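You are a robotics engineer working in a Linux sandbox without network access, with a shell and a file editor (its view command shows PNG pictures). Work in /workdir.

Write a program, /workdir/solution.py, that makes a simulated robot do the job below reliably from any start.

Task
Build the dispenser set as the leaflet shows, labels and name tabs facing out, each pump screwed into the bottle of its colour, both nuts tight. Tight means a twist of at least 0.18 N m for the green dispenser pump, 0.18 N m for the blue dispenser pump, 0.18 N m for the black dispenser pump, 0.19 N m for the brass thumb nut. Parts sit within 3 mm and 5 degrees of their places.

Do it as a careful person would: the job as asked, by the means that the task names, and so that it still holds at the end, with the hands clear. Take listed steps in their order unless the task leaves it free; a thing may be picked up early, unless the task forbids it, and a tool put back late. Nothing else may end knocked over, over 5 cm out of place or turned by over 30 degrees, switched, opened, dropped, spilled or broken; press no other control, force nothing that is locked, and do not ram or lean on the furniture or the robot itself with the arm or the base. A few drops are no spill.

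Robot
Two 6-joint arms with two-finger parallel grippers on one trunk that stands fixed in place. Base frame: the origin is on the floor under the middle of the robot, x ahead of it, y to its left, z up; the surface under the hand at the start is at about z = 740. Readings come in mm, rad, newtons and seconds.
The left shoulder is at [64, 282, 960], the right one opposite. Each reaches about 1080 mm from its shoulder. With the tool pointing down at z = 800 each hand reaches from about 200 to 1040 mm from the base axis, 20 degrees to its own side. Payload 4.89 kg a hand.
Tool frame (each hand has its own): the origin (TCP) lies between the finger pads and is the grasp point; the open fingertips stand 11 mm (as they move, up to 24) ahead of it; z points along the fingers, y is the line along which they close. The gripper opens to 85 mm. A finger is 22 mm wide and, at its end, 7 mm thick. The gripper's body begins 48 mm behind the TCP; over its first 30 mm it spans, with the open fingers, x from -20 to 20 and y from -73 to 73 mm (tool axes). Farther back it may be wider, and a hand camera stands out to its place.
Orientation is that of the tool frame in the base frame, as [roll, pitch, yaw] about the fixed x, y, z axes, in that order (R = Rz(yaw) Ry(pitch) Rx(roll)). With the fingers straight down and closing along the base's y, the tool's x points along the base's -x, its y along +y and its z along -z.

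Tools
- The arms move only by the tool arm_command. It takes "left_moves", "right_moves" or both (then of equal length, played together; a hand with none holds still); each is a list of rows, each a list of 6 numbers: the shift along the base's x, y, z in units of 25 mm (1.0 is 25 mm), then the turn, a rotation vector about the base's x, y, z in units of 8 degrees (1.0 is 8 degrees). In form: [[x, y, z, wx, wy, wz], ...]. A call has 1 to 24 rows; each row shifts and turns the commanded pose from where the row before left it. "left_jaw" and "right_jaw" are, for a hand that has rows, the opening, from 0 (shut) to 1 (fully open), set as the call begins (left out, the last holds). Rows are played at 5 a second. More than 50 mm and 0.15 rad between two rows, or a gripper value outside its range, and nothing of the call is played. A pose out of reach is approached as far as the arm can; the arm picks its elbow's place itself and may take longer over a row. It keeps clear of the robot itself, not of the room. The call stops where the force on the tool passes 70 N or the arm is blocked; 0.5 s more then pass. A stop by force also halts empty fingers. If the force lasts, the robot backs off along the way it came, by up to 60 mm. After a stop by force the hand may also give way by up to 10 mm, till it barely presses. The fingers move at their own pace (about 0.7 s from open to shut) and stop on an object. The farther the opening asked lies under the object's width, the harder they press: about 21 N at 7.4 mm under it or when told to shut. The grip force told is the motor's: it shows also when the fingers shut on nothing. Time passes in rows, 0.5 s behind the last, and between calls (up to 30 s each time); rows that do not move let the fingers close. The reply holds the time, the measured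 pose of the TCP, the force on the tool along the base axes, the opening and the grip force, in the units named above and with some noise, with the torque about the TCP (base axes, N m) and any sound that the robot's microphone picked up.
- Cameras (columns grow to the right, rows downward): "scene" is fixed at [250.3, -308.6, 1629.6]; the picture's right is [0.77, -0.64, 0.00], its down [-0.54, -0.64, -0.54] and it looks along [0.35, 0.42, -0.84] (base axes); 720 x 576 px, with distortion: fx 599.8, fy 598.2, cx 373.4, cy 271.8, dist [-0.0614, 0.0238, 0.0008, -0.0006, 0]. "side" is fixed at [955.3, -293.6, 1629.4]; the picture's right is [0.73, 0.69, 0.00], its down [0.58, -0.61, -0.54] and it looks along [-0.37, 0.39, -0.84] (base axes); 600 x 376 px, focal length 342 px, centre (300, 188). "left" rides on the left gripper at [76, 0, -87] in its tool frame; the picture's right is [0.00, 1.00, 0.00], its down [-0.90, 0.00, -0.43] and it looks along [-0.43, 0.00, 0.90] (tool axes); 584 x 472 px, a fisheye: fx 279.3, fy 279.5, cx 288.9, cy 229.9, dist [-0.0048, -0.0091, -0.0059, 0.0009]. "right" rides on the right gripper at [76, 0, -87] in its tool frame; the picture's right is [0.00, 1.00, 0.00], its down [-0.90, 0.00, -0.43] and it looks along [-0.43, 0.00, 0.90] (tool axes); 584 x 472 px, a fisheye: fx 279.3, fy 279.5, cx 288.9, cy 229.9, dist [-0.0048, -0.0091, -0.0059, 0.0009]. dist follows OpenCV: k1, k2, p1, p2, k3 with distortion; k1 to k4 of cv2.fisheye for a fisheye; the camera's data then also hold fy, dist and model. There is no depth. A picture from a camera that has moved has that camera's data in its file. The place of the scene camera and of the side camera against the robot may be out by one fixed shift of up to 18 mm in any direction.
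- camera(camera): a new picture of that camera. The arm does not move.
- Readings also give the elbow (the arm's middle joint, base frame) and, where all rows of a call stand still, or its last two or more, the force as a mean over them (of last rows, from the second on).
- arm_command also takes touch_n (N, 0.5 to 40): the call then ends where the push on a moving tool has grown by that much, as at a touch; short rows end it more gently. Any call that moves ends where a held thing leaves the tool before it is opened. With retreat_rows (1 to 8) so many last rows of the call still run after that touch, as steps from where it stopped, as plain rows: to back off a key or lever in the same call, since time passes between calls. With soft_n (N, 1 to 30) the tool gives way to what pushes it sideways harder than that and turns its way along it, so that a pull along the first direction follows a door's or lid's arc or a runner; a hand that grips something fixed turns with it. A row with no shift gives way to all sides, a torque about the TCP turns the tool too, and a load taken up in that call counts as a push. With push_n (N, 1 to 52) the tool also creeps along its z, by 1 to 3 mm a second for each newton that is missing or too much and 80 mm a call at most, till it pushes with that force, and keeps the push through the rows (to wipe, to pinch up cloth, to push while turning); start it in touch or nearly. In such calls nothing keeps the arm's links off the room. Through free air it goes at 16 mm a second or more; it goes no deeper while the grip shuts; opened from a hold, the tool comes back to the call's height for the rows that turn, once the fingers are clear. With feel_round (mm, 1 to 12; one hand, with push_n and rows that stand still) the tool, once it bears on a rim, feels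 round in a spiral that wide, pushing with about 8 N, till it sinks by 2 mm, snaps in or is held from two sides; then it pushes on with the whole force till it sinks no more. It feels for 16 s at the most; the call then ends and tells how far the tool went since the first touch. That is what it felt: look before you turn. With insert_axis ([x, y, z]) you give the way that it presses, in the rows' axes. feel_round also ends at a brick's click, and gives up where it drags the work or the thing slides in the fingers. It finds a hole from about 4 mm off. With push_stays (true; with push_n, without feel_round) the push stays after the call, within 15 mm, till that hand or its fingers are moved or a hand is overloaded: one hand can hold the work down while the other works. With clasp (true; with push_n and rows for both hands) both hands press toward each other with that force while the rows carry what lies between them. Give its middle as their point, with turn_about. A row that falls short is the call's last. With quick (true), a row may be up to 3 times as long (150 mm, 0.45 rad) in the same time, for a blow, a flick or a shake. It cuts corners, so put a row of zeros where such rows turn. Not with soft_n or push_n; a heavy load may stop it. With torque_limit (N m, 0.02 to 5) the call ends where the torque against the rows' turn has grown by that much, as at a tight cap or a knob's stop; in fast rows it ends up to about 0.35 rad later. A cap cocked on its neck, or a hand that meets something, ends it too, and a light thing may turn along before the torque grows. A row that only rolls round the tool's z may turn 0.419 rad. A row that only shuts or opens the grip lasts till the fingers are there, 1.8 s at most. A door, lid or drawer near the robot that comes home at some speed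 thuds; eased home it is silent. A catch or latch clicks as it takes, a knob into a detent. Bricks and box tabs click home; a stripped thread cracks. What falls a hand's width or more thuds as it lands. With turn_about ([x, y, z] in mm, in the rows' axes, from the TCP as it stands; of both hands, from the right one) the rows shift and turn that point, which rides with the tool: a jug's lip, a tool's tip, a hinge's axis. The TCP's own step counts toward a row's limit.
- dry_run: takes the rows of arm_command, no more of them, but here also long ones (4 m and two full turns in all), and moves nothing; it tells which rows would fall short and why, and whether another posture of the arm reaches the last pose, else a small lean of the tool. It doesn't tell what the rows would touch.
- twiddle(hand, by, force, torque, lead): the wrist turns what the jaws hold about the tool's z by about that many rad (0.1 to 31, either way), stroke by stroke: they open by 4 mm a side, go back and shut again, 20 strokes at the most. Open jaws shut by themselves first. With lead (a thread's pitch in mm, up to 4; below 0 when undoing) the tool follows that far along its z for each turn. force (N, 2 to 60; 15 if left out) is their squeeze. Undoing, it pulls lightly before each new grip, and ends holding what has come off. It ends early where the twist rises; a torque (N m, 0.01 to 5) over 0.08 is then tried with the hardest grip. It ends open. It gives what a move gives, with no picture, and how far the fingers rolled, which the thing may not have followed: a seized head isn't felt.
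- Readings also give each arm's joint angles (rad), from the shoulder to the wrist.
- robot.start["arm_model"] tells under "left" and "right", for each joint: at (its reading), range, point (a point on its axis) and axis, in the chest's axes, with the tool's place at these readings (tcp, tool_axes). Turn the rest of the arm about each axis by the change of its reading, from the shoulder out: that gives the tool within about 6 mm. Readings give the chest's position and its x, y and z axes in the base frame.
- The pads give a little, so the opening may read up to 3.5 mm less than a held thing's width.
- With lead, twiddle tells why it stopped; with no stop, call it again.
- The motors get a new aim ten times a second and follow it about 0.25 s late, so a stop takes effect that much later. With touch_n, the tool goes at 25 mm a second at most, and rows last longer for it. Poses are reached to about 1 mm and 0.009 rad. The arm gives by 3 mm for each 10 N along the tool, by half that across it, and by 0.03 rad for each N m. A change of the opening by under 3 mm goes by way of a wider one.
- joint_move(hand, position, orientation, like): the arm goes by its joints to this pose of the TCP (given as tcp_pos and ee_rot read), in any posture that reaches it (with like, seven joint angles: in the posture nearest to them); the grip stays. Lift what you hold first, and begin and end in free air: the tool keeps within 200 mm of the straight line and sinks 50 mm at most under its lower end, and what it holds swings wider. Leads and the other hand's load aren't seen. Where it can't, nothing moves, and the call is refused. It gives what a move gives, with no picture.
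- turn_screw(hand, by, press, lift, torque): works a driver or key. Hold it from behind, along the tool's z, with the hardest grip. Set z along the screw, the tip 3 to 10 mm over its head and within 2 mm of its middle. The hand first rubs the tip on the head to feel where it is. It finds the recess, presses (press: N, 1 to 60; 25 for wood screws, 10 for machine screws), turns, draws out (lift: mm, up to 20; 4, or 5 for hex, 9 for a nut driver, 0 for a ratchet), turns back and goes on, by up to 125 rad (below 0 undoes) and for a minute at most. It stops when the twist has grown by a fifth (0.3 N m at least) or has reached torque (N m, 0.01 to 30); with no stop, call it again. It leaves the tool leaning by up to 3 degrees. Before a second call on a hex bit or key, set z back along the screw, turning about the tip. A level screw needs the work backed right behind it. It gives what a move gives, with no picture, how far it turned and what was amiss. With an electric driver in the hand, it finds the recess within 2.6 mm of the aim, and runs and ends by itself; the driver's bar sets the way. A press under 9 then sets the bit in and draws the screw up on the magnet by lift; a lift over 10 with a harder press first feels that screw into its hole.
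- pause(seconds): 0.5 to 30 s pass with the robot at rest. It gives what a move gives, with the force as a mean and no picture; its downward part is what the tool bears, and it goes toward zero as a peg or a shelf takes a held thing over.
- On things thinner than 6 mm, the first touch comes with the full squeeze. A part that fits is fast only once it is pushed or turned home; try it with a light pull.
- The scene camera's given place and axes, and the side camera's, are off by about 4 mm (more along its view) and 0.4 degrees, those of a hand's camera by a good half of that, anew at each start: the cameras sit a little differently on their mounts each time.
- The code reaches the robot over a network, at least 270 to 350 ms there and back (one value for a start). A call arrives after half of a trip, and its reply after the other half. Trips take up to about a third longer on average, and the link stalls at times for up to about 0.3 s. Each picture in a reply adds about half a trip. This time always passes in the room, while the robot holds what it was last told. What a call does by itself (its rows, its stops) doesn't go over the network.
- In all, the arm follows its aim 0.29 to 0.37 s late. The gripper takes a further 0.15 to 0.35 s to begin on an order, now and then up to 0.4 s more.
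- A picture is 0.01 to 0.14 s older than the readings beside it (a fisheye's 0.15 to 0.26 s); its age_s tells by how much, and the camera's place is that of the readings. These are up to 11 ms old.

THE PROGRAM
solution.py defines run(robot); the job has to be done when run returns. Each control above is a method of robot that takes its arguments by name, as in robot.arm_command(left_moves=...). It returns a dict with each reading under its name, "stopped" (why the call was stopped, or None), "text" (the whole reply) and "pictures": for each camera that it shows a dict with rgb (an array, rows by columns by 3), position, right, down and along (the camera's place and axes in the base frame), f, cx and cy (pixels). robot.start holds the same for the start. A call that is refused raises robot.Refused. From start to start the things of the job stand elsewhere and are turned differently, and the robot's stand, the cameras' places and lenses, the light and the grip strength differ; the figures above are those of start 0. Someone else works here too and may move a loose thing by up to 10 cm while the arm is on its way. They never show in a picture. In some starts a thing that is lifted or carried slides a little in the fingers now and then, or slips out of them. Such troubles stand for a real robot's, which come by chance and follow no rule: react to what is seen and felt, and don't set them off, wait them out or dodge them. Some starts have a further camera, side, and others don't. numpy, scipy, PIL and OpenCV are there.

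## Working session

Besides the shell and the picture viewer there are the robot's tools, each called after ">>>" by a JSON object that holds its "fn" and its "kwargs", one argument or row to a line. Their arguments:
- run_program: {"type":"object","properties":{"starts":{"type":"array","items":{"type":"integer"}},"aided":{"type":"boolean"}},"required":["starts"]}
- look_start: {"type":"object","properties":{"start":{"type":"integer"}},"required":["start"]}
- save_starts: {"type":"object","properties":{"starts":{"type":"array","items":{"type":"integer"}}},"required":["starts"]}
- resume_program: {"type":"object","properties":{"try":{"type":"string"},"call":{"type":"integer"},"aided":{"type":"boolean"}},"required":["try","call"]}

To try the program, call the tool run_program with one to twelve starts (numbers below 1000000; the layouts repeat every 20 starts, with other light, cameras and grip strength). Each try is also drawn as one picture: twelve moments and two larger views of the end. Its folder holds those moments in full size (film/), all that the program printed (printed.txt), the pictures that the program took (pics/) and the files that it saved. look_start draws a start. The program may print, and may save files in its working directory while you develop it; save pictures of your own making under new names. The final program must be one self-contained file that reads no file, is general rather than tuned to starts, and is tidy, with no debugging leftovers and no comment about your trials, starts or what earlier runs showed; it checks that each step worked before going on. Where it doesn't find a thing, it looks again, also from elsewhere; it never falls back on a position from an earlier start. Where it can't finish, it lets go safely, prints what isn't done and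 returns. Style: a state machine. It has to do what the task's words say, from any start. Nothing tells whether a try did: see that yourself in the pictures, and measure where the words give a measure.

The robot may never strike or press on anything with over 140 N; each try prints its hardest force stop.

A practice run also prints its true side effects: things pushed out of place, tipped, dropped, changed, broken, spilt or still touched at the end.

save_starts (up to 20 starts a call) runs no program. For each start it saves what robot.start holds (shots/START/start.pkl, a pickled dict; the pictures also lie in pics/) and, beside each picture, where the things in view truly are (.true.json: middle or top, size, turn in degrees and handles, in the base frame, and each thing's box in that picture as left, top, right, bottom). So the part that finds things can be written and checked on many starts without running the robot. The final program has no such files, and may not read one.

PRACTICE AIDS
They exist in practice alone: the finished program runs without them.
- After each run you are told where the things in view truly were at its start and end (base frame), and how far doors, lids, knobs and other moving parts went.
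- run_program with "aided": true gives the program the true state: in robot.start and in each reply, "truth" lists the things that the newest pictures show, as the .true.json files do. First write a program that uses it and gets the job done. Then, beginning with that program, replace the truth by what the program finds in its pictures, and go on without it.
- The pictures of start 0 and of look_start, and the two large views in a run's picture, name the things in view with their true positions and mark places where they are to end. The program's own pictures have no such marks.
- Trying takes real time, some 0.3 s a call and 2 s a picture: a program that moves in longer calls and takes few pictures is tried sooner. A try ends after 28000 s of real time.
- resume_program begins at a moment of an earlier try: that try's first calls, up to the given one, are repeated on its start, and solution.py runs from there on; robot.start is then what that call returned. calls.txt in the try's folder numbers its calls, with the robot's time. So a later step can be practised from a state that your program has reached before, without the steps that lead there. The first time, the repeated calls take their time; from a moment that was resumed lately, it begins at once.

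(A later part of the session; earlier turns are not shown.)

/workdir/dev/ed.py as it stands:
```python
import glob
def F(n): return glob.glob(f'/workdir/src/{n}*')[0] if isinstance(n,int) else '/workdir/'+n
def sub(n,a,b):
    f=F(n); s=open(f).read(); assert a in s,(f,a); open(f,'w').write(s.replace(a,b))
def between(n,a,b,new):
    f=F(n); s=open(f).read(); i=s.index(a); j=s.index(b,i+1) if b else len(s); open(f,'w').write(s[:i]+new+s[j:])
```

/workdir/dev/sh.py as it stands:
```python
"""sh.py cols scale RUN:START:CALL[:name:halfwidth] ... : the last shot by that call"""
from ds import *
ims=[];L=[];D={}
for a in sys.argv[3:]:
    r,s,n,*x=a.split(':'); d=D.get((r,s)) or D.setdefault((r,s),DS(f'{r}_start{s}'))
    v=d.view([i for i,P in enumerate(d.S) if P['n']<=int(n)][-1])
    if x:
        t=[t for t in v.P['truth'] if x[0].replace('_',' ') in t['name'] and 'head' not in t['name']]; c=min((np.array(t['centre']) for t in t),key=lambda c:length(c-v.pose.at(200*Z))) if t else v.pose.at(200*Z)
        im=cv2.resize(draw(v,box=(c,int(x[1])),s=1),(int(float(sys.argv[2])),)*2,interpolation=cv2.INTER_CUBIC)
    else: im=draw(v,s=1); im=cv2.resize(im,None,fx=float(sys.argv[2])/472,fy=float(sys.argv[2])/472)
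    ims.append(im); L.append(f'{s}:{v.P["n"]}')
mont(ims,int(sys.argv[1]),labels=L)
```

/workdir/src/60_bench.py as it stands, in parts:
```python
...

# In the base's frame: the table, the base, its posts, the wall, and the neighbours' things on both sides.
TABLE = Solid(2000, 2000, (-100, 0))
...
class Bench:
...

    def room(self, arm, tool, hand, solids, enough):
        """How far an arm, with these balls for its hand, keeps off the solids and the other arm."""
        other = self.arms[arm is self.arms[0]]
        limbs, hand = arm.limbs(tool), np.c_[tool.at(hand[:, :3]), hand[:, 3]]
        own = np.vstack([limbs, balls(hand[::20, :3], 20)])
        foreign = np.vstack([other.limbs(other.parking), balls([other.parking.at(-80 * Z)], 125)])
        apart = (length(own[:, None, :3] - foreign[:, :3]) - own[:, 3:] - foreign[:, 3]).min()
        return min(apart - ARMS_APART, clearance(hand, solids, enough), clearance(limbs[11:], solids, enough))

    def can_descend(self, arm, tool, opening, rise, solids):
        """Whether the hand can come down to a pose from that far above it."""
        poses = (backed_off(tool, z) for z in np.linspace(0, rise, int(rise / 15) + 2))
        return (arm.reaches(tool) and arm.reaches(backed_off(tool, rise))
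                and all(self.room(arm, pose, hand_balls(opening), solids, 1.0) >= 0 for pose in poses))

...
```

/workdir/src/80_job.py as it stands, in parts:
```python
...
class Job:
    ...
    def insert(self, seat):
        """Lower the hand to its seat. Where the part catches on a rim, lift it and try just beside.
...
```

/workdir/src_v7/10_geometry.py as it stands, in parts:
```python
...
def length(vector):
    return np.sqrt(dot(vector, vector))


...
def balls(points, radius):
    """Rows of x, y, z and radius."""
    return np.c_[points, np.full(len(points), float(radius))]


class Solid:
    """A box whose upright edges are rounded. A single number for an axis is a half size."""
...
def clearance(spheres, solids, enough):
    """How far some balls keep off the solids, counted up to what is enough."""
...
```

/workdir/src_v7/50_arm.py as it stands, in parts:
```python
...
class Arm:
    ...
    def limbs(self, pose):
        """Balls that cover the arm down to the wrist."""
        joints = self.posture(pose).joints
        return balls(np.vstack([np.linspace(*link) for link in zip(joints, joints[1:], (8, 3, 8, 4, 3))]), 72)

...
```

```bash
cd /workdir; dev/rng 033 900 440 620 190 | grep -v -E "shot|jaw: 1.0\}" | head -110
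```

```text
#443 measure q 0.15 0.18 n 234 black pump [723.7,-271.5,854.9] -88.6 t0.0 | TRUE ([724,-272,855] -89.0 t0,0)
#443 STATE PICK black pump 1089.8 1097 189
#444 r 24 {jaw: 0.48} [722.6,-272.4,973.8] [1.73] w 41.3 g0 F [-0.2,0.4,0.6] 
#445 r 3 {jaw: 0.48} [722.8,-272,950.1] [1.592] w 41.3 g0 F [0.5,0.2,-0.1] 
#447 over q 0.91 0.91 n 78 black pump [723.5,-271.7,854.9] -88.6 t0.0 | TRUE ([724,-272,855] -89.0 t0,0)
#448 r 2 [723.2,-272.9,937.7] [1.594] w 41.3 g0 F [0.3,0.1,0.4] 
#449 r 11 {touch_n: 4} [723.8,-271.1,881.3] [1.594] w 41.3 g0 F [-0.6,0.6,0.3] 
#450 r 3 [723.7,-272.5,884.2] [1.594] w 41.3 g0 F [-1,-0.1,-0.2] 
#450 TRANSFER right w 28 tool [723.7,-271.5,883.9] 91.4 t180.0 to [785,-71.6,864.4] 86.1 t0.0 tool [785,-71.6,893.4] -93.9 t180.0
#451 r 3 {jaw: 0.0} [723.7,-272.5,884.1] [1.594] w 28.2 g42 F [0.08,0.09,0.02] 
#452 r 13 [724.4,-274.8,1017.5] [1.594] w 28.2 g42 F [-0.1,0.3,0] 
#452 STATE PLACE black pump 1114.7 1108 190
#453 r 24 [774.1,-105.8,1035.6] [-2.15] w 28.2 g42 F [-0.9,0.8,-0.7] 
#454 r 6 [784.2,-72.4,1024.1] [-1.638] w 28.2 g42 F [-0.6,0.3,0.5] 
#456 held q 0.21 0.20 n 46 black pump [783.9,-72.4,994.9] 86.1 t0.2 | TRUE ([784,-74,995] 86.0 t0,0)
#456 HOLDFIT [-10.05 0.14 2.43 0.02 40.31 -0.01] EXP [783.9,-72.4,994.9] 86.1 t0.2
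#457 r 1 [785.6,-72.4,1020.6] [-1.638] w 28.2 g42 F [-0.8,-0.4,0] 
#458 r 23 {touch_n: 3} [785.5,-72,908.6] [-1.638] w 28.2 g42 F [-0.4,0.5,-0.1] 
#459 r 8 {touch_n: 6} [784.4,-71.9,894.9] [-1.639] w 28.2 g43 F [0.4,0.2,0.7] STOP8 
#460 r 3 {jaw: 0.4} [785.2,-72.5,895.1] [-1.639] w 34.4 g0 F [0.02,0.1,0.36] 
#461 r 7 [784.4,-73.3,958.3] [-1.639] w 34.4 g0 F [0,0.6,-0.5] 
#461 STATE CHECK black pump 1142.2 1136 194
#463 set q 0.54 0.54 n 78 black pump [784.9,-72.2,864.9] 85.8 t0.5 | TRUE ([785,-73,866] 86.0 t0,0)
#463 STATE PICK blue pump 1143.5 1138 194
#464 r 24 {jaw: 0.48} [660.4,-262,958.1] [1.707] w 41.2 g0 F [-0.7,-0.4,-0.2] 
#465 r 3 {jaw: 0.48} [655.1,-270.5,947.6] [1.569] w 41.2 g0 F [0.3,-0.3,-0.1] 
#467 over q 0.88 0.88 n 78 blue pump [653.1,-270.3,854.9] -90.6 t0.0 | TRUE ([654,-270,855] -91.0 t0,0)
#468 r 1 [653.8,-270.9,936.8] [1.56] w 41.2 g0 F [-1.2,-0.1,0.7] 
#469 r 11 {touch_n: 4} [653.7,-271.3,884.4] [1.56] w 41.2 g0 F [0.4,-0.2,-0.2] 
#470 r 3 [653.7,-271.1,883.7] [1.56] w 41.2 g0 F [0.8,-0.6,-0.1] 
#470 TRANSFER right w 28 tool [653.7,-270.1,883.9] 89.9 t180.0 to [784.9,0.4,864.4] 86.1 t0.0 tool [784.9,0.4,893.4] -93.9 t180.0
#471 r 3 {jaw: 0.0} [653.7,-271.1,883.7] [1.56] w 27.9 g42 F [-0.1,-0.06,-0.02] 
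#472 r 13 [653.8,-271.2,1015.3] [1.56] w 27.9 g42 F [0.1,1.2,0.1] 
#472 STATE PLACE blue pump 1165.2 1154 195
#473 r 24 [645,-13.1,1015.1] [-1.78] w 27.9 g42 F [0,-0.4,0.2] 
#474 r 2 [645.3,-0.2,1014.4] [-1.644] w 27.9 g43 F [-0.2,0.8,-0.4] 
#474 DROP blue pump [673.4,0.4,986.6] 86.1 t0.0
#475 r 4 {jaw: 0.42} [726.9,-0.6,1017.5] [-1.642] w 36.5 g0 F [-0.2,0,0] {heard: thud}
#476 r 1 [729.4,-2.3,1055.5] [-1.642] w 36.3 g0 F [-0.5,0.3,-0.3] 
#476 SETBACK DROP blue pump
#476 STATE RECOVER blue pump 1177.9 1164 197
#477 r 3 {jaw: 0.0} [729.5,-2.3,1055.7] [-1.642] w 0.2 g31 F [-0.05,-0.23,0.02] 
#478 r 3 {jaw: 0.07} [729.5,-2.3,1055.7] [-1.642] w 6.1 g0 F [-0.02,0.04,-0.09] 
#479 r 9 {touch_n: 10} [729.3,-1.2,1100.1] [-1.642] w 6.1 g0 F [0.2,-0.5,-0.5] 
#480 r 19 [381,-601,1079.4] [3.135] w 6.1 g0 F [-0.4,-0.8,0] 
#488 r 1 [736.9,-0,934.4] [3.138] w 85.4 g0 F [-0.3,-0.6,0.9] 
#491 set q 0.90 0.93 n 193 black bottle [784.9,-71.9,746.2] -90.5 t0.2 | TRUE ([785,-73,746] -92.0 t0,0)
#491 set q 0.86 0.90 n 190 blue bottle [784.8,0.1,746.2] -90.0 t0.5 | TRUE ([784,-1,746] -90.0 t0,0)
#491 set q 0.86 0.90 n 194 green bottle [785.1,72.8,746] -88.0 t0.3 | TRUE ([785,73,746] -86.0 t0,0)
#491 STATE FIND blue pump 1207.5 1178 198
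#492 r 1 [715.2,-44.2,972.2] [-2.618] w 85.4 g0 F [-0.2,0.4,0.7] 
#510 guess q 0.75 0.81 n 234 blue pump [728.2,27.5,784.4] 136.2 t90.0 | TRUE ([700,-5,859] 135.0 t0,85)
#518 r 1 [737.2,31.4,930.2] [3.14] w 85.4 g0 F [-1.3,-1,0.2] 
#521 measure q 0.07 0.10 n 234 blue pump [729,27.4,782.3] 135.2 t86.5 | TRUE ([700,-5,859] 135.0 t0,85)
#521 STATE PICK blue pump 1277.3 1247 213
#522 r 24 [388.7,-586.6,1079.3] [-3.111] w 85.4 g0 F [0.5,0.1,0.7] 
#523 r 1 [382,-599.5,1079.1] [-3.14] w 85.4 g0 F [0,0.6,-0.1] 
#524 l 24 {jaw: 0.18} [685.1,4.1,883.1] [-2.311] w 14.7 g0 F [0.2,-0.1,0] 
#525 l 2 {jaw: 0.18} [687.5,1.3,842.6] [-2.311] w 14.7 g0 F [-0.4,-0.9,0.3] 
#527 over q 0.62 0.29 n 26 blue pump [729,27.4,782.3] 135.2 t86.5 | TRUE ([700,-5,859] 135.0 t0,85)
#528 l 2 [690.4,1.1,831.1] [-2.311] w 14.7 g0 F [0.2,-0.6,0.6] 
#529 l 7 {touch_n: 4} [695.4,-3.5,799.5] [-2.311] w 14.7 g0 F [0.3,-0.1,1.1] 
#530 l 3 [696.2,-4.2,799.1] [-2.311] w 14.7 g0 F [-0.4,1.1,0.1] 
#531 l 3 [694.4,-4.8,800.1] [-2.311] w 14.7 g0 F [0.1,0.2,0.3] 
#532 l 3 [692.8,-4.8,800] [-2.311] w 14.7 g0 F [-0.3,0.1,0.7] 
#533 l 3 [694.3,-3.7,799.7] [-2.311] w 14.7 g0 F [0.7,0.2,0.1] 
#533 TRANSFER left w 4.5 tool [694.5,-3.7,799.8] -132.6 t167.5 to [584.7,151.6,753.9] 0.1 t90.0 tool [577.5,196.6,773.4] 90.1 t159.9
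#534 l 3 {jaw: 0.0} [693.9,-3.6,800.6] [-2.311] w 0.0 g32 F [-0.45,-0.11,1.39] 
#534 SETBACK the fingers did not close on the blue pump
#534 STATE RECOVER blue pump 1333.7 1330 238
#535 l 3 {jaw: 0.07} [693.8,-3.5,799.7] [-2.311] w 6.3 g0 F [-0.25,-0.28,0.57] 
#536 l 9 {touch_n: 10} [686.5,2.1,842.7] [-2.311] w 6.3 g0 F [0.2,-0.9,0.7] 
#537 l 24 [400.6,557.3,1082.4] [-3.085] w 6.3 g0 F [0.2,0.5,0.7] 
#538 l 2 [379.5,599.7,1080.8] [-3.14] w 6.3 g0 F [-0.5,0.5,-1] 
#538 STATE FIND blue pump 1345.9 1336 238
#539 l 1 [379.7,599.5,1080.7] [-3.138] w 6.3 g0 F [0.11,0.07,-0.04] 
#548 guess q 0.27 0.29 n 682 blue pump [729,27.4,782.3] 135.2 t86.5 | TRUE ([701,-4,861] 135.0 t0,86)
#556 r 1 [742,35.8,927.4] [3.136] w 85.4 g0 F [1.3,-0.1,0.5] 
#559 measure q 0.05 0.06 n 206 blue pump [729.7,28.5,783.9] 135.9 t90.0 | TRUE ([701,-4,861] 135.0 t0,86)
#559 STATE PICK blue pump 1394.0 1377 250
#560 r 24 {jaw: 0.18} [698.3,7.9,928.7] [1.716] w 14.7 g0 F [0.6,-0.6,0.2] 
#561 r 10 {jaw: 0.18} [688.7,3.8,842.8] [0.805] w 14.7 g0 F [0.6,0.3,0.2] 
#563 over q 0.68 0.68 n 78 blue pump [729.7,28.5,783.9] 135.9 t90.0 | TRUE ([701,-4,861] 135.0 t0,86)
#564 r 2 [691.3,3.4,831] [0.805] w 14.7 g0 F [0.1,1.2,0.5] 
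#565 r 6 {touch_n: 4} [694.8,-1.5,804.2] [0.805] w 14.7 g0 F [0.8,-0.8,0.1] 
#566 r 3 [696.4,-1.5,805.1] [0.805] w 14.7 g0 F [-0.3,0.8,0.3] 
#567 r 3 [695.5,-2.3,804.8] [0.805] w 14.7 g0 F [0.5,0.2,-0.5] 
#568 r 3 [694.9,-1.7,804.6] [0.805] w 14.7 g0 F [-0.1,0.1,-0.7] 
#568 TRANSFER right w 4.5 tool [695.3,-0.8,804.1] 45.9 t168.0 to [584.7,151.6,753.9] 0.1 t90.0 tool [579.7,196.6,774.1] -89.9 t166.4
#569 r 3 {jaw: 0.0} [695.5,-2.2,804.3] [0.796] w 0.0 g34 F [0.02,-0.09,0.32] 
#569 SETBACK the fingers did not close on the blue pump
#569 STATE RECOVER blue pump 1445.4 1480 282
#570 r 3 {jaw: 0.07} [695.3,-1.8,804.4] [0.796] w 6.3 g0 F [0.06,0.15,-0.13] 
#571 r 10 {touch_n: 10} [688.1,5.9,848.1] [0.796] w 6.3 g0 F [-0.1,0.3,-0.6] 
#572 r 24 [429,-496.3,1077.8] [2.745] w 6.3 g0 F [0,-0.4,0.3] 
#573 r 4 [380.8,-600.8,1082.5] [-3.14] w 6.3 g0 F [-0.8,-0.2,0.5] 
#573 STATE FIND blue pump 1458.0 1485 282
#582 guess q 0.23 0.24 n 757 blue pump [729.7,28.5,783.9] 135.9 t90.0 | TRUE ([701,-4,861] 135.0 t0,86)
#590 r 1 [739.4,33.9,926.5] [3.14] w 85.3 g0 F [-0.1,0.2,0.8] 
#593 measure q 0.06 0.08 n 194 blue pump [729.9,28.3,782.2] 135.0 t87.0 | TRUE ([701,-4,861] 135.0 t0,86)
#593 STATE PICK blue pump 1504.1 1521 293
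#594 r 12 {jaw: 0.28} [726.5,41.9,840.3] [-0.782] w 23.6 g0 F [0.5,0.4,-0.3] 
#596 over q 0.75 0.71 n 51 blue pump [730.2,28.7,782.2] 135.0 t87.0 | TRUE ([701,-4,861] 135.0 t0,86)
#597 r 1 [725.3,42.5,828.8] [-0.784] w 23.6 g0 F [0.3,0.4,0.8] 
#598 r 4 {touch_n: 4} [725.2,43.4,811.8] [-0.784] w 23.6 g0 F [0.3,-0.3,-0.3] 
#599 r 3 [726.4,42.1,811.8] [-0.784] w 23.6 g0 F [-0.4,0.1,-0.1] 
#599 TRANSFER right w 16.5 tool [725.3,42.3,811.7] -44.8 t155.8 to [584.7,151.6,753.9] 0.1 t90.0 tool [583.4,143.1,785.8] -179.9 t177.8
#600 r 3 {jaw: 0.0} [726.4,42.2,811.8] [-0.784] w 15.4 g42 F [0.01,0.15,-0.02] 
#601 r 5 {touch_n: 5} [718.5,34.2,814.9] [-0.784] w 15.4 g43 F [-0.1,-2.6,3.2] STOP5 
#602 r 24 {touch_n: 4} [717.8,33,889.9] [-0.784] w 15.4 g42 F [0.2,0.5,-0.2] STOP18 
```

```bash
cd /workdir; python3 - <<'E'
import sys; sys.path.insert(0,'dev')
from ed import *
sub(60,'''# In the base's frame: the table, the base''','''# The beam that carries the robot's arms.
TRUNK = Solid((-150, 160), 570, (0, 800))

# In the base's frame: the table, the base''')
between(60,'    def room(self','    def can_descend','''    def elbow_room(self, arm, tool):
        """How far an arm keeps off the trunk and, seen from above, off the other arm."""
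        other = self.arms[arm is self.arms[0]]
        own = np.vstack([arm.limbs(tool), balls(tool.at([np.zeros(3), -110 * Z, CAMERA]), 45)])
        foreign = np.vstack([other.limbs(other.parking), balls([other.parking.p], 110)])
        apart = (length(own[:, None, :2] - foreign[:, :2]) - own[:, 3:] - foreign[:, 3]).min()
        return min(apart - ARMS_APART, clearance(own, [TRUNK], 40))

    def room(self, arm, tool, hand, solids, enough):
        """How far an arm, with these balls for its hand, keeps off the solids and the robot itself."""
        spheres = np.vstack([np.c_[tool.at(hand[:, :3]), hand[:, 3]]]), arm.limbs(tool)[11:]
        return min(self.elbow_room(arm, tool), *(clearance(part, solids, enough) for part in spheres))

''')
E
for f in runs/0[12-9]*/log.txt runs/03*/log.txt; do grep -A1 "TRANSFER .* w 4.5" $f | grep "jaw" | sed -E "s|.* w ([0-9.]+) g.*|$f \1|"; done | sort | uniq -c; python3 dev/sh.py 2 600 033:900:527 033:900:563 033:900:596 033:900:521; dev/rng 033 900 602 740 170 | grep -E "SETBACK|TRANSFER|measure|STOP|held"
```

```text
      1 runs/017_start414/log.txt 4.0
      1 runs/019_start603/log.txt 4.1
      1 runs/019_start608/log.txt 3.9
      1 runs/019_start611/log.txt 4.1
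      1 runs/019_start616/log.txt 4.0
      1 runs/019_start616/log.txt 4.2
      1 runs/022_start712/log.txt 4.0
      6 runs/033_start900/log.txt 0.0
      2 runs/033_start900/log.txt 3.1
      2 runs/033_start900/log.txt 3.4
      2 runs/033_start900/log.txt 3.9
      2 runs/033_start903/log.txt 4.0
      2 runs/033_start911/log.txt 0.1
      2 runs/033_start912/log.txt 3.9
      2 runs/033_start914/log.txt 3.9
      2 runs/033_start919/log.txt 0.0
      2 runs/033_start919/log.txt 3.7
      2 runs/033_start919/log.txt 4.1
      2 runs/033_start919/log.txt 4.3
#602 r 24 {touch_n: 4} [717.8,33,889.9] [-0.784] w 15.4 g42 F [0.2,0.5,-0.2] STOP18 
#605 SETBACK the blue pump is caught on something
#629 measure q 0.05 0.07 n 206 blue pump [731.3,28.9,781.6] 135.4 t86.9 | TRUE ([702,-3,860] 135.0 t0,85)
#638 TRANSFER left w 4.5 tool [696.6,-1.6,799.5] -133.3 t167.6 to [584.7,151.6,753.9] 0.1 t90.0 tool [580.8,196.6,774.3] 90.1 t169.3
#640 l 17 {touch_n: 5} [684.3,-13.2,801.1] [-2.326] w 0.0 g34 F [-0.7,0.7,-0.5] STOP6 the held thing left the tool
#640 SETBACK the blue pump has slipped out
#686 measure q 0.05 0.07 n 206 blue pump [725.7,19.7,782.1] 136.6 t90.0 | TRUE ([697,-12,866] 136.0 t0,88)
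#695 TRANSFER left w 4.5 tool [691.7,-10,802.3] -133.4 t168.0 to [584.6,151.4,753.9] 0.0 t90.0 tool [583.3,196.4,774.6] 90.0 t176.5
#696 SETBACK the fingers did not close on the blue pump
#721 measure q 0.05 0.07 n 202 blue pump [725.6,20.4,782.1] 136.1 t90.0 | TRUE ([696,-11,865] 136.0 t0,88)
#731 TRANSFER right w 4.5 tool [691.3,-9,802.4] 46.1 t168.0 to [584.6,151.4,753.9] 0.0 t90.0 tool [582.1,196.4,774.5] -90.0 t173.1
#733 r 17 {touch_n: 5} [685.7,-13.1,802.6] [0.803] w 0.0 g34 F [-0.2,0,0.2] STOP4 the held thing left the tool
#733 SETBACK the blue pump has slipped out
```

View /workdir/v/a.png

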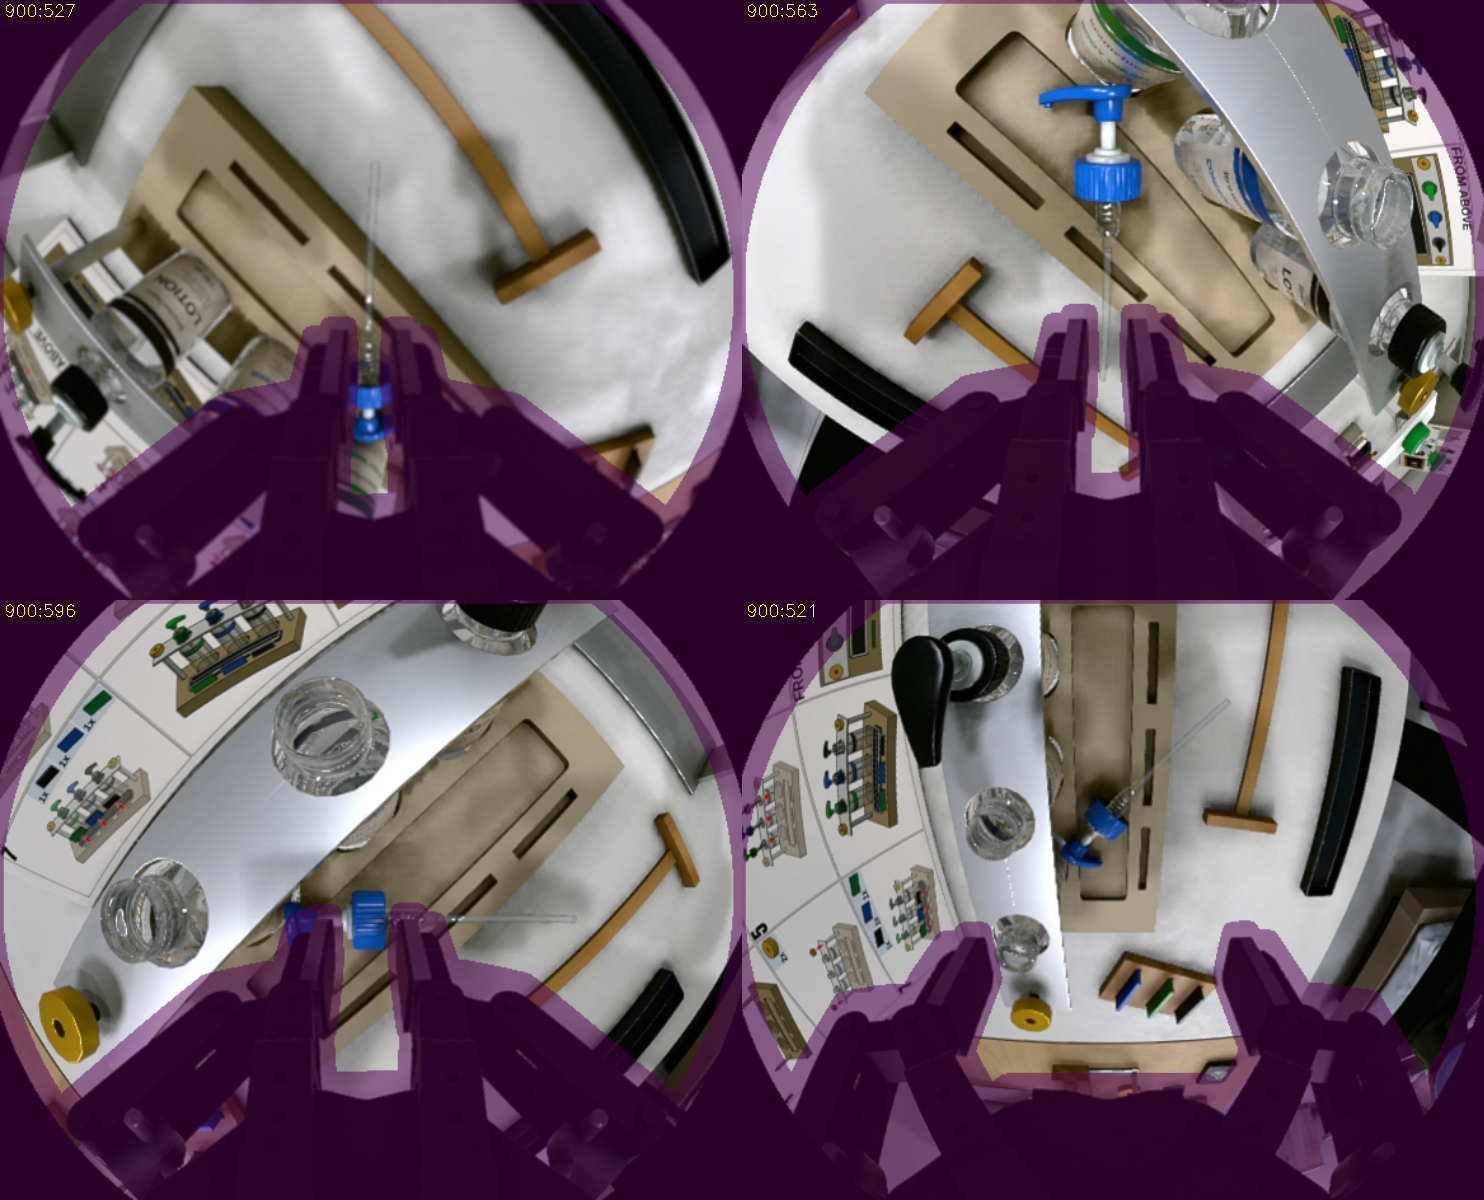

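```bash
cd /workdir; dev/rng 033 919 600 810 175 | grep -E "SETBACK|TRANSFER|measure|STOP|held|DROP"; echo; dev/rng 033 912 130 310 160 | grep -E "SETBACK|TRANSFER|measure|STOP|held|DROP|over"; echo;  dev/rng 033 912 500 720 160 | grep -E "SETBACK|TRANSFER|measure|STOP|held|DROP|over"; echo; dev/rng 033 911 760 900 160 | grep -E "SETBACK|TRANSFER|measure|STOP|held|DROP|over"
```

```text
#610 measure q 0.09 0.09 n 196 black pump [790.1,-179.8,753.3] -16.0 t90.0 | TRUE ([777,-222,844] -16.0 t0,90)
#620 TRANSFER left w 4.5 tool [761.1,-224.2,767.4] 85.2 t130.3 to [552.2,-229.6,753.6] -89.9 t90.0 tool [602.9,-214.3,768] 169.0 t131.5
#622 l 11 {touch_n: 5} [746.3,-224.5,780.2] [1.487] w 4.1 g23 F [-0.1,0.1,0.2] STOP6 
#630 held SLID q 0.14 0.14 n 78 black pump [552.2,-233.6,878.6] -80.5 t99.0 | TRUE ([594,-229,966] -36.0 t0,99)
#630 SETBACK the black pump has swung in the fingers
#635 held q 0.26 0.26 n 78 black pump [506.1,-227.1,887.8] -80.5 t99.0 | TRUE ([548,-223,975] -36.0 t0,99)
#637 l 5 {touch_n: 4} [555.8,-206.8,768.8] [2.952] w 4.3 g24 F [0,-0.1,1.1] STOP5 
#660 measure q 0.09 0.09 n 113 black pump [506.8,-223,754.2] -87.8 t90.0 | TRUE ([550,-222,845] 92.0 t0,90)
#667 TRANSFER right w 28 tool [483,-223.9,769.1] -177.8 t135.0 to [710.5,-331.3,854.6] -47.5 t0.0 tool [715.8,-317.5,878.5] -110.9 t135.0
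#675 held q 0.34 0.23 n 37 black pump [710.9,-329.7,986.9] -47.6 t0.3 | TRUE ([711,-329,986] -134.0 t0,1)
#678 r 2 {touch_n: 3.5} [715.5,-317.4,880.4] [-1.939] w 28.3 g27 F [0.3,0.2,0.2] STOP2 
#700 measure q 0.15 0.16 n 234 black pump [711.2,-330.9,854.6] -59.6 t0.0 | TRUE ([710,-331,855] -142.0 t0,0)
#706 TRANSFER right w 28 tool [640.7,-334,883.6] 92.5 t180.0 to [735.6,-49.4,864.1] 86.1 t0.0 tool [735.6,-49.4,893.1] -93.9 t180.0
#710 DROP blue pump [651.9,-49.4,986.5] 86.1 t0.0
#712 SETBACK DROP blue pump
#755 measure q 0.04 0.05 n 205 blue pump [676.3,-9.9,781.5] 130.2 t90.0 | TRUE ([643,-39,861] 129.0 t0,86)
#765 TRANSFER left w 4.5 tool [639.2,-35.7,801.8] 40.2 t168.0 to [552.2,-229.6,753.6] -89.9 t90.0 tool [597.2,-225.2,773.9] -179.9 t167.9
#766 SETBACK the fingers did not close on the blue pump
#791 measure q 0.04 0.06 n 204 blue pump [676.8,-9.1,781.1] 133.2 t90.0 | TRUE ([645,-40,864] 133.0 t0,87)
#800 TRANSFER left w 4.5 tool [641.1,-36.8,801.4] -136.8 t168.0 to [552.2,-229.6,753.6] -89.9 t90.0 tool [597.2,-226.7,774.2] 0.1 t172.2
#802 l 5 {touch_n: 5} [639.1,-38.2,802.2] [-2.392] w 3.7 g23 F [0.1,0,0.1] STOP3 
#803 l 24 {touch_n: 4} [639.8,-39.2,883.5] [-2.393] w 0.3 g22 F [-0.4,0.4,0.1] STOP18 the held thing left the tool
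#803 SETBACK the blue pump has slipped out

#159 measure q 0.94 0.97 n 202 blue bottle [723,50,759.1] 88.9 t90.0 | TRUE ([659,51,736] 89.0 t0,90)
#159 measure q 0.18 0.14 n 187 locking bar [658.9,-116.1,753.8] 92.3 t0.0 | TRUE ([659,-116,754] -88.0 t0,0)
#159 measure q 0.11 0.12 n 306 drip trough [566.2,-34.9,739.5] 84.7 t0.0 | TRUE ([566,-36,740] -95.0 t0,0)
#162 over q 0.83 0.83 n 36 blue bottle [723.5,49,759.1] 88.4 t90.0 | TRUE ([659,51,736] 89.0 t0,90)
#164 TRANSFER left w 49 tool [647.1,55.5,776] -173.5 t147.4 to [665.6,70.5,739.5] 180.0 t0.0 tool [665.6,87.8,815.5] -90.0 t120.0
#169 held q 0.00 0.00 n 6 blue bottle [665.3,70.7,809.2] 179.8 t0.0 | TRUE ([665,71,809] 179.0 t0,2)
#170 l 23 {touch_n: 4} [665.6,87.7,816] [-3.14,-1.049,-1.575] w 49.2 g30 F [0.4,0,0.6] STOP16 
#183 measure q 0.80 0.87 n 147 blue bottle [664.2,71.1,739.5] 179.5 t0.0 | TRUE ([664,71,740] 180.0 t0,0)
#188 over-miss q 0.15 0.15 n 20 blue bottle [664.2,71.1,739.5] 179.5 t0.0 | TRUE ([664,71,740] 180.0 t0,0)
#188 SETBACK the blue bottle is not where it was
#201 measure q 0.67 0.73 n 149 blue bottle [664.4,71.8,739.5] 178.9 t0.0 | TRUE ([664,71,740] 180.0 t0,0)
#204 over-miss q 0.00 0.00 n 18 blue bottle [664.4,71.8,739.5] 178.9 t0.0 | TRUE ([664,71,740] 180.0 t0,0)
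#204 SETBACK the blue bottle is not where it was
#218 measure q 0.60 0.67 n 149 blue bottle [664.7,71.9,739.5] 177.7 t0.0 | TRUE ([664,71,740] 180.0 t0,0)
#221 over-miss q 0.00 0.00 n 20 blue bottle [664.7,71.9,739.5] 177.7 t0.0 | TRUE ([664,71,740] 180.0 t0,0)
#221 SETBACK the blue bottle is not where it was
#234 measure q 0.68 0.72 n 149 blue bottle [664.5,71.7,739.5] 177.4 t0.0 | TRUE ([664,71,740] 180.0 t0,0)
#234 SETBACK no hand can take the blue bottle
#247 measure q 0.79 0.84 n 126 green bottle [812.4,178.7,739.5] 113.5 t0.0 | TRUE ([812,179,740] 113.0 t0,0)
#251 over q 0.73 0.73 n 22 green bottle [812.4,178.7,739.5] 113.5 t0.0 | TRUE ([812,179,740] 113.0 t0,0)
#253 TRANSFER left w 38 tool [812.4,178.7,836.1] -66.5 t180.0 to [575.5,-259.5,739.5] -90.0 t0.0 tool [575.5,-259.5,836.1] 90.0 t180.0
#259 held q 0.00 0.00 n 24 green bottle [575.7,-260.1,809.3] -89.7 t0.3 | TRUE ([575,-261,809] -90.0 t0,0)
#260 l 23 {touch_n: 4} [574.9,-260.1,835.7] [1.576] w 37.6 g30 F [1.5,-1.2,0.4] STOP16 
#273 measure q 0.62 0.63 n 160 green bottle [576.3,-259.4,739.5] -90.0 t0.0 | TRUE ([575,-260,740] -90.0 t0,0)
#283 measure q 0.62 0.70 n 149 blue bottle [664.5,71.6,739.5] 178.0 t0.0 | TRUE ([664,71,740] 180.0 t0,0)
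#286 over-miss q 0.00 0.00 n 20 blue bottle [664.5,71.6,739.5] 178.0 t0.0 | TRUE ([664,71,740] 180.0 t0,0)
#286 SETBACK the blue bottle is not where it was
#300 measure q 0.68 0.74 n 149 blue bottle [664.6,71.7,739.5] 177.5 t0.0 | TRUE ([664,71,740] 180.0 t0,0)
#303 over-miss q 0.00 0.00 n 20 blue bottle [664.6,71.7,739.5] 177.5 t0.0 | TRUE ([664,71,740] 180.0 t0,0)
#303 SETBACK the blue bottle is not where it was

#514 measure q 0.10 0.09 n 116 black pump [591,-334.8,753.5] 0.2 t90.0 | TRUE ([590,-379,848] 0.0 t0,90)
#517 over q 0.60 0.60 n 73 black pump [591,-334.8,753.5] 0.2 t90.0 | TRUE ([590,-379,848] 0.0 t0,90)
#519 TRANSFER right w 28 tool [590.9,-311,768.3] -89.8 t135.0 to [772.4,-326.8,854.5] -170.9 t0.0 tool [770.1,-312.1,878.3] 98.9 t135.0
#527 held q 0.43 0.35 n 44 black pump [774.2,-327.4,986.2] -170.7 t0.0 | TRUE ([774,-328,986] -172.0 t0,0)
#530 r 2 {touch_n: 3.5} [770.5,-314,880.3] [1.73] w 28.9 g30 F [0.2,-0.2,0.3] STOP2 
#552 measure q 0.13 0.16 n 234 black pump [772.6,-328.6,854.5] -154.3 t0.0 | TRUE ([772,-329,855] -155.0 t0,0)
#555 over q 0.79 0.79 n 78 black pump [772.4,-328.5,854.5] -154.2 t0.0 | TRUE ([772,-329,855] -155.0 t0,0)
#559 TRANSFER right w 28 tool [772.6,-328.6,883.5] -154.3 t180.0 to [835.5,-121.5,864] 86.0 t0.0 tool [835.5,-121.5,893] 86.0 t180.0
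#562 DROP black pump [807.8,-212.4,987.5] 138.8 t0.0
#564 SETBACK DROP black pump
#608 measure q 0.02 0.02 n 130 black pump [762.6,-313.3,757.7] -81.5 t90.0 | TRUE ([805,-308,849] -82.0 t0,90)
#608 SETBACK no hand can take the black pump
#631 measure q 0.04 0.03 n 137 black pump [762.6,-313.6,758.3] -81.8 t90.0 | TRUE ([805,-308,849] -82.0 t0,90)
#631 SETBACK no hand can take the black pump
#717 SETBACK the black pump is nowhere to be seen

#789 measure q 0.10 0.08 n 105 black pump None | TRUE ([623,-245,849] -13.0 t0,90)
#828 measure q 0.09 0.11 n 195 black pump [611.9,-287.1,759.1] -9.0 t90.0 | TRUE ([623,-245,849] -13.0 t0,90)
#833 over q 0.68 0.18 n 14 black pump [611.9,-287.1,759.1] -9.0 t90.0 | TRUE ([623,-245,849] -13.0 t0,90)
#839 TRANSFER left w 4.5 tool [604.3,-234.6,773.1] 69.8 t130.3 to [524.9,241.8,753.2] 180.0 t90.0 tool [539.8,292.4,768] 100.7 t133.0
#840 SETBACK the fingers did not close on the black pump
```

```bash
cd /workdir; python3 dev/sh.py 3 470 033:912:188 033:912:204 033:912:602 033:912:605 033:912:608 033:911:825; dev/rng 033 912 184 204 | grep -v "jaw: 1.0"; cat src/70_finding.py
```

```text
#184 l 23 [380.9,600.3,1080.9] [3.138] w 85.1 g0 F [-0.2,-0.6,-0.5] 
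#185 r 24 {jaw: 0.68} [662.1,69,927.3] [3.135] w 58.1 g0 F [0.3,0.2,-0.2] 
#186 r 1 {jaw: 0.68} [662.6,69.2,913.1] [3.135] w 58.1 g0 F [-0.4,-0.1,-0.6] 
#188 shot 46 right PICK blue bottle
#188 over-miss q 0.15 0.15 n 20 blue bottle [664.2,71.1,739.5] 179.5 t0.0 | TRUE ([664,71,740] 180.0 t0,0)
#188 SETBACK the blue bottle is not where it was
#188 STATE RECOVER blue bottle 468.8 461 81
#189 r 3 {jaw: 0.75} [662.6,69.3,913.3] [3.135] w 64.0 g0 F [-0.11,0.04,-0.12] 
#190 r 10 {touch_n: 10} [663.6,68.8,958] [3.135] w 64.0 g0 F [0.3,0.1,-0.2] 
#191 r 24 [378.6,-601.5,1079.7] [-3.14] w 64.0 g0 F [-0.2,-0.1,-0.1] 
#191 STATE FIND blue bottle 480.1 466 81
#191 guess q 0.15 0.15 n 20 blue bottle [664.2,71.1,739.5] 179.5 t0.0 | TRUE ([664,71,740] 180.0 t0,0)
#195 shot 47 right FIND blue bottle
#198 shot 48 right FIND blue bottle
#201 shot 49 right FIND blue bottle
#201 measure q 0.67 0.73 n 149 blue bottle [664.4,71.8,739.5] 178.9 t0.0 | TRUE ([664,71,740] 180.0 t0,0)
#201 STATE PICK blue bottle 501.1 480 85
#202 r 16 {jaw: 0.68} [663.6,70.3,913.2] [-0.017] w 57.9 g0 F [-0.8,0.9,0.1] 
#204 shot 50 right PICK blue bottle
#204 over-miss q 0.00 0.00 n 18 blue bottle [664.4,71.8,739.5] 178.9 t0.0 | TRUE ([664,71,740] 180.0 t0,0)
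#204 SETBACK the blue bottle is not where it was
#204 STATE RECOVER blue bottle 510.9 485 86
# --------------------------------------------------------------------------
# Finding the parts in pictures
# --------------------------------------------------------------------------

def sight_base(views, near, radius, askew):
    """The best fit of the base within a radius of a point. Its row of pockets also fits one pocket off."""
    guesses = search(base_edges(16), disc(near, radius, 6), range(-askew, askew + 1, 4), views, 3.6)
    fits = [Fit(base_edges(8), guess @ Pose(pockets * POCKET_PITCH * Y), views, [10, 10, 0, 0, 0, 5])
            for guess in guesses for pockets in range(-2, 3)]
    return max(fits, key=lambda fit: fit.quality * fit.expected, default=None)


def sight_rack(views, expected):
    """The best fit of the pumps' rack in and around the pose in which it is expected."""
    guesses = search(rack_edges(14), disc(expected.p, 130, 5), expected.yaw + np.arange(-30, 31, 3), views, 3, 4)
    fits = [Fit(rack_edges(5), guess, views, [5, 5, 0, 0, 0, 4]) for guess in (expected, *guesses)]
    return max(fits, key=lambda fit: fit.quality + 0.1 * (fit is fits[0]))


def fit_level(part, guess, views, reaches=(6, 4, 2.5, 2), rise=0):
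    """A part fitted without tilting it: it may have slid and turned, and be off in height by about the rise."""
    return Fit(part.edges_at(guess), guess, views, [4, 4, rise, 0, 0, 10], reaches)


def fit_free(part, guess, views, play=1.0):
    """A part fitted in all directions; play scales how far it may be from the guess."""
    spread = play * np.array([3, 3, 3, 3, 3, 0 if isinstance(part, Nut) else 8])
    return Fit(part.edges_at(guess), guess, views, spread, (8, 5, 3, 2, 2), frame=guess)


def unclaimed(bench, part, cores):
    """Those of the places for a part's core where no other part is, and none of the neighbours' things."""
    for solid in NEIGHBOURS:
        cores = cores[solid.distance(bench.base.inv().at(cores) * [1, 1, 0] + Z) > 0]
    for other in bench.parts:
        for solid in other.solids if other.pose and other is not part else ():
            cores = cores[solid.moved(other.pose).distance(cores) > (11 if other.colour == part.colour else 0)]
    return cores


def candidates(bench, part, views, cores):
    """Those of the places for a part's core where it seems to be, and can be."""
    cores = unclaimed(bench, part, part.likely(cores, views))
    for solid in bench.fixtures:
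        cores = cores[solid.distance(cores) > 0]
    return cores


def standing(bench, part, views, ground):
    """Fits of a part that stands upright, as it does where it is stored, over any of these points of the table."""
    fits = []
    for height in part.heights:
        cores = candidates(bench, part, views, ground + height * Z + part.core)
        edges = part.edges_at(level(0, 0, bench.table + height))[::int(part.grain) // 2 + 1]
        for guess in search(edges, cores - part.core, part.yaws, views, 0.6 * part.grain, 4):
            near = [view for view in views if view.shows(guess.at(part.core), 0.7 * part.grain)]
            turns = np.array([0, -0.5, 0.5]) * (part.yaws[1] - part.yaws[0]) if len(part.yaws) > 1 else [0]
            if len(near) > 1:
                tries = [fit_level(part, guess.turned(angle * Z), near) for angle in turns]
                fits.append(max(tries, key=lambda fit: fit.quality))
    return fits


def tumbled(bench, part, views, ground):
    """Fits of a part that lies any way up and on anything, over any of these points of the table."""
    random, origin = np.random.default_rng(0), Pose(-part.core)
    cores = (ground[:, None] + np.outer(np.arange(3, 180, part.grain), Z)).reshape(-1, 3)
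    cores = candidates(bench, part, views, cores)
    for solid in bench.leaflets():
        cores = cores[(solid.distance(cores) > 0) | (cores[:, 2] < bench.table + 28)]
    if not len(cores):
        return []
    resting = np.c_[np.tile([0, 90], 2500), random.uniform(0, 360, 5000)]
    axes = np.vstack([Rotation.from_euler("xz", resting, degrees=True).as_matrix(),
                      Rotation.from_quat(random.normal(size=(7000, 4))).as_matrix()])
    edges = part.edges[::int(part.grain) // 2 + 1].moved(origin)
    poses = [fit_free(part, guess @ origin, views, 2).pose
             for guess in climb(edges, random.choice(cores, len(axes)), axes, views, 0.7 * part.grain, 6)]
    borne = [pose for pose in poses if clearance(balls(pose.at(part.skin), 10), bench.supports(part), 0) < 0]
    return [squared(bench, part, pose, views) for pose in borne if len(unclaimed(bench, part, pose.at([part.core])))]


def squared(bench, part, pose, views):
    """A fit with the part standing straight or lying flat, on the table if that is near; unless it clearly leans."""
    free = fit_free(part, part.right_way_round(pose, views, part.pose or Pose()), views)
    pose = free.pose.turned(wrap(free.pose.tilt, 90) * unit(np.cross(free.pose.R[:, 2], Z)), free.pose.at(part.core))
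    pose = fit_level(part, pose, views, rise=3).pose
    gap = part.bottom(pose) - bench.table
    fit = fit_level(part, pose.shifted(-gap * Z) if abs(gap) < 2.5 else pose, views)
    return fit if fit.quality > free.quality - 0.1 else free


def convincing(fits):
    """Those of the fits that are worth a closer look, the best first."""
    return sorted((fit for fit in fits if fit.best_quality > 0.45), key=lambda fit: -fit.best_quality)


def sightings(bench, part, views, ground):
    """A few poses, all different, in which the views seem to show a part over these points of the table."""
    poses = []
    for fit in convincing(standing(bench, part, views, ground) + tumbled(bench, part, views, ground)):
        if all(length(fit.pose.at(part.core) - pose.at(part.core)) > 30 for pose in poses):
            poses.append(fit.pose)
    return poses[:3]


def measure(bench, part, views):
    """The pose of a part from close views of where it is thought to be, or None if they don't show it."""
    ground = disc(np.r_[part.pose.at(part.core)[:2], bench.table], 50, part.grain)
    odd = tumbled(bench, part, views, ground) + [squared(bench, part, part.pose, views)]
    usual = standing(bench, part, views, ground)
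    fit = max(usual + odd, key=lambda fit: (fit.quality + fit.best_quality) / 2 + 0.1 * (fit in usual))
    if fit.best_quality < 0.6 or fit.doubt[:2].max() > 1.5:
        return None
    return part.right_way_round(fit.pose, views, part.pose)


def hold_in(view, part, hold):
    """How a part sits in the fingers: as it was taken, unless the view shows that it slid."""
    pose = view.tool @ hold
    pads = view.tool @ Pose(15 * Z)
    fits = [Fit(part.edges, pose.turned(swing * pads.R[:, 1], pads.p), [view], [3, 1, 3, 1, 4, 1], (12, 8, 5, 3, 2, 2),
                frame=pads) for swing in (0, -12, 12, -24, 24, -36, 36)]
    fit = max(fits, key=lambda fit: fit.quality + 0.3 * (fit is fits[0]))
    if fit.quality < 0.5:
        return hold
    before, now = (way.at(fit.matches[0].point) for way in (pose, fit.pose))
    slides = length(view.project(now) - view.project(before)) * length(before - view.pose.p) / view.focal[0]
    return view.tool.inv() @ fit.pose if np.percentile(slides, 35) > 2.2 else hold
```

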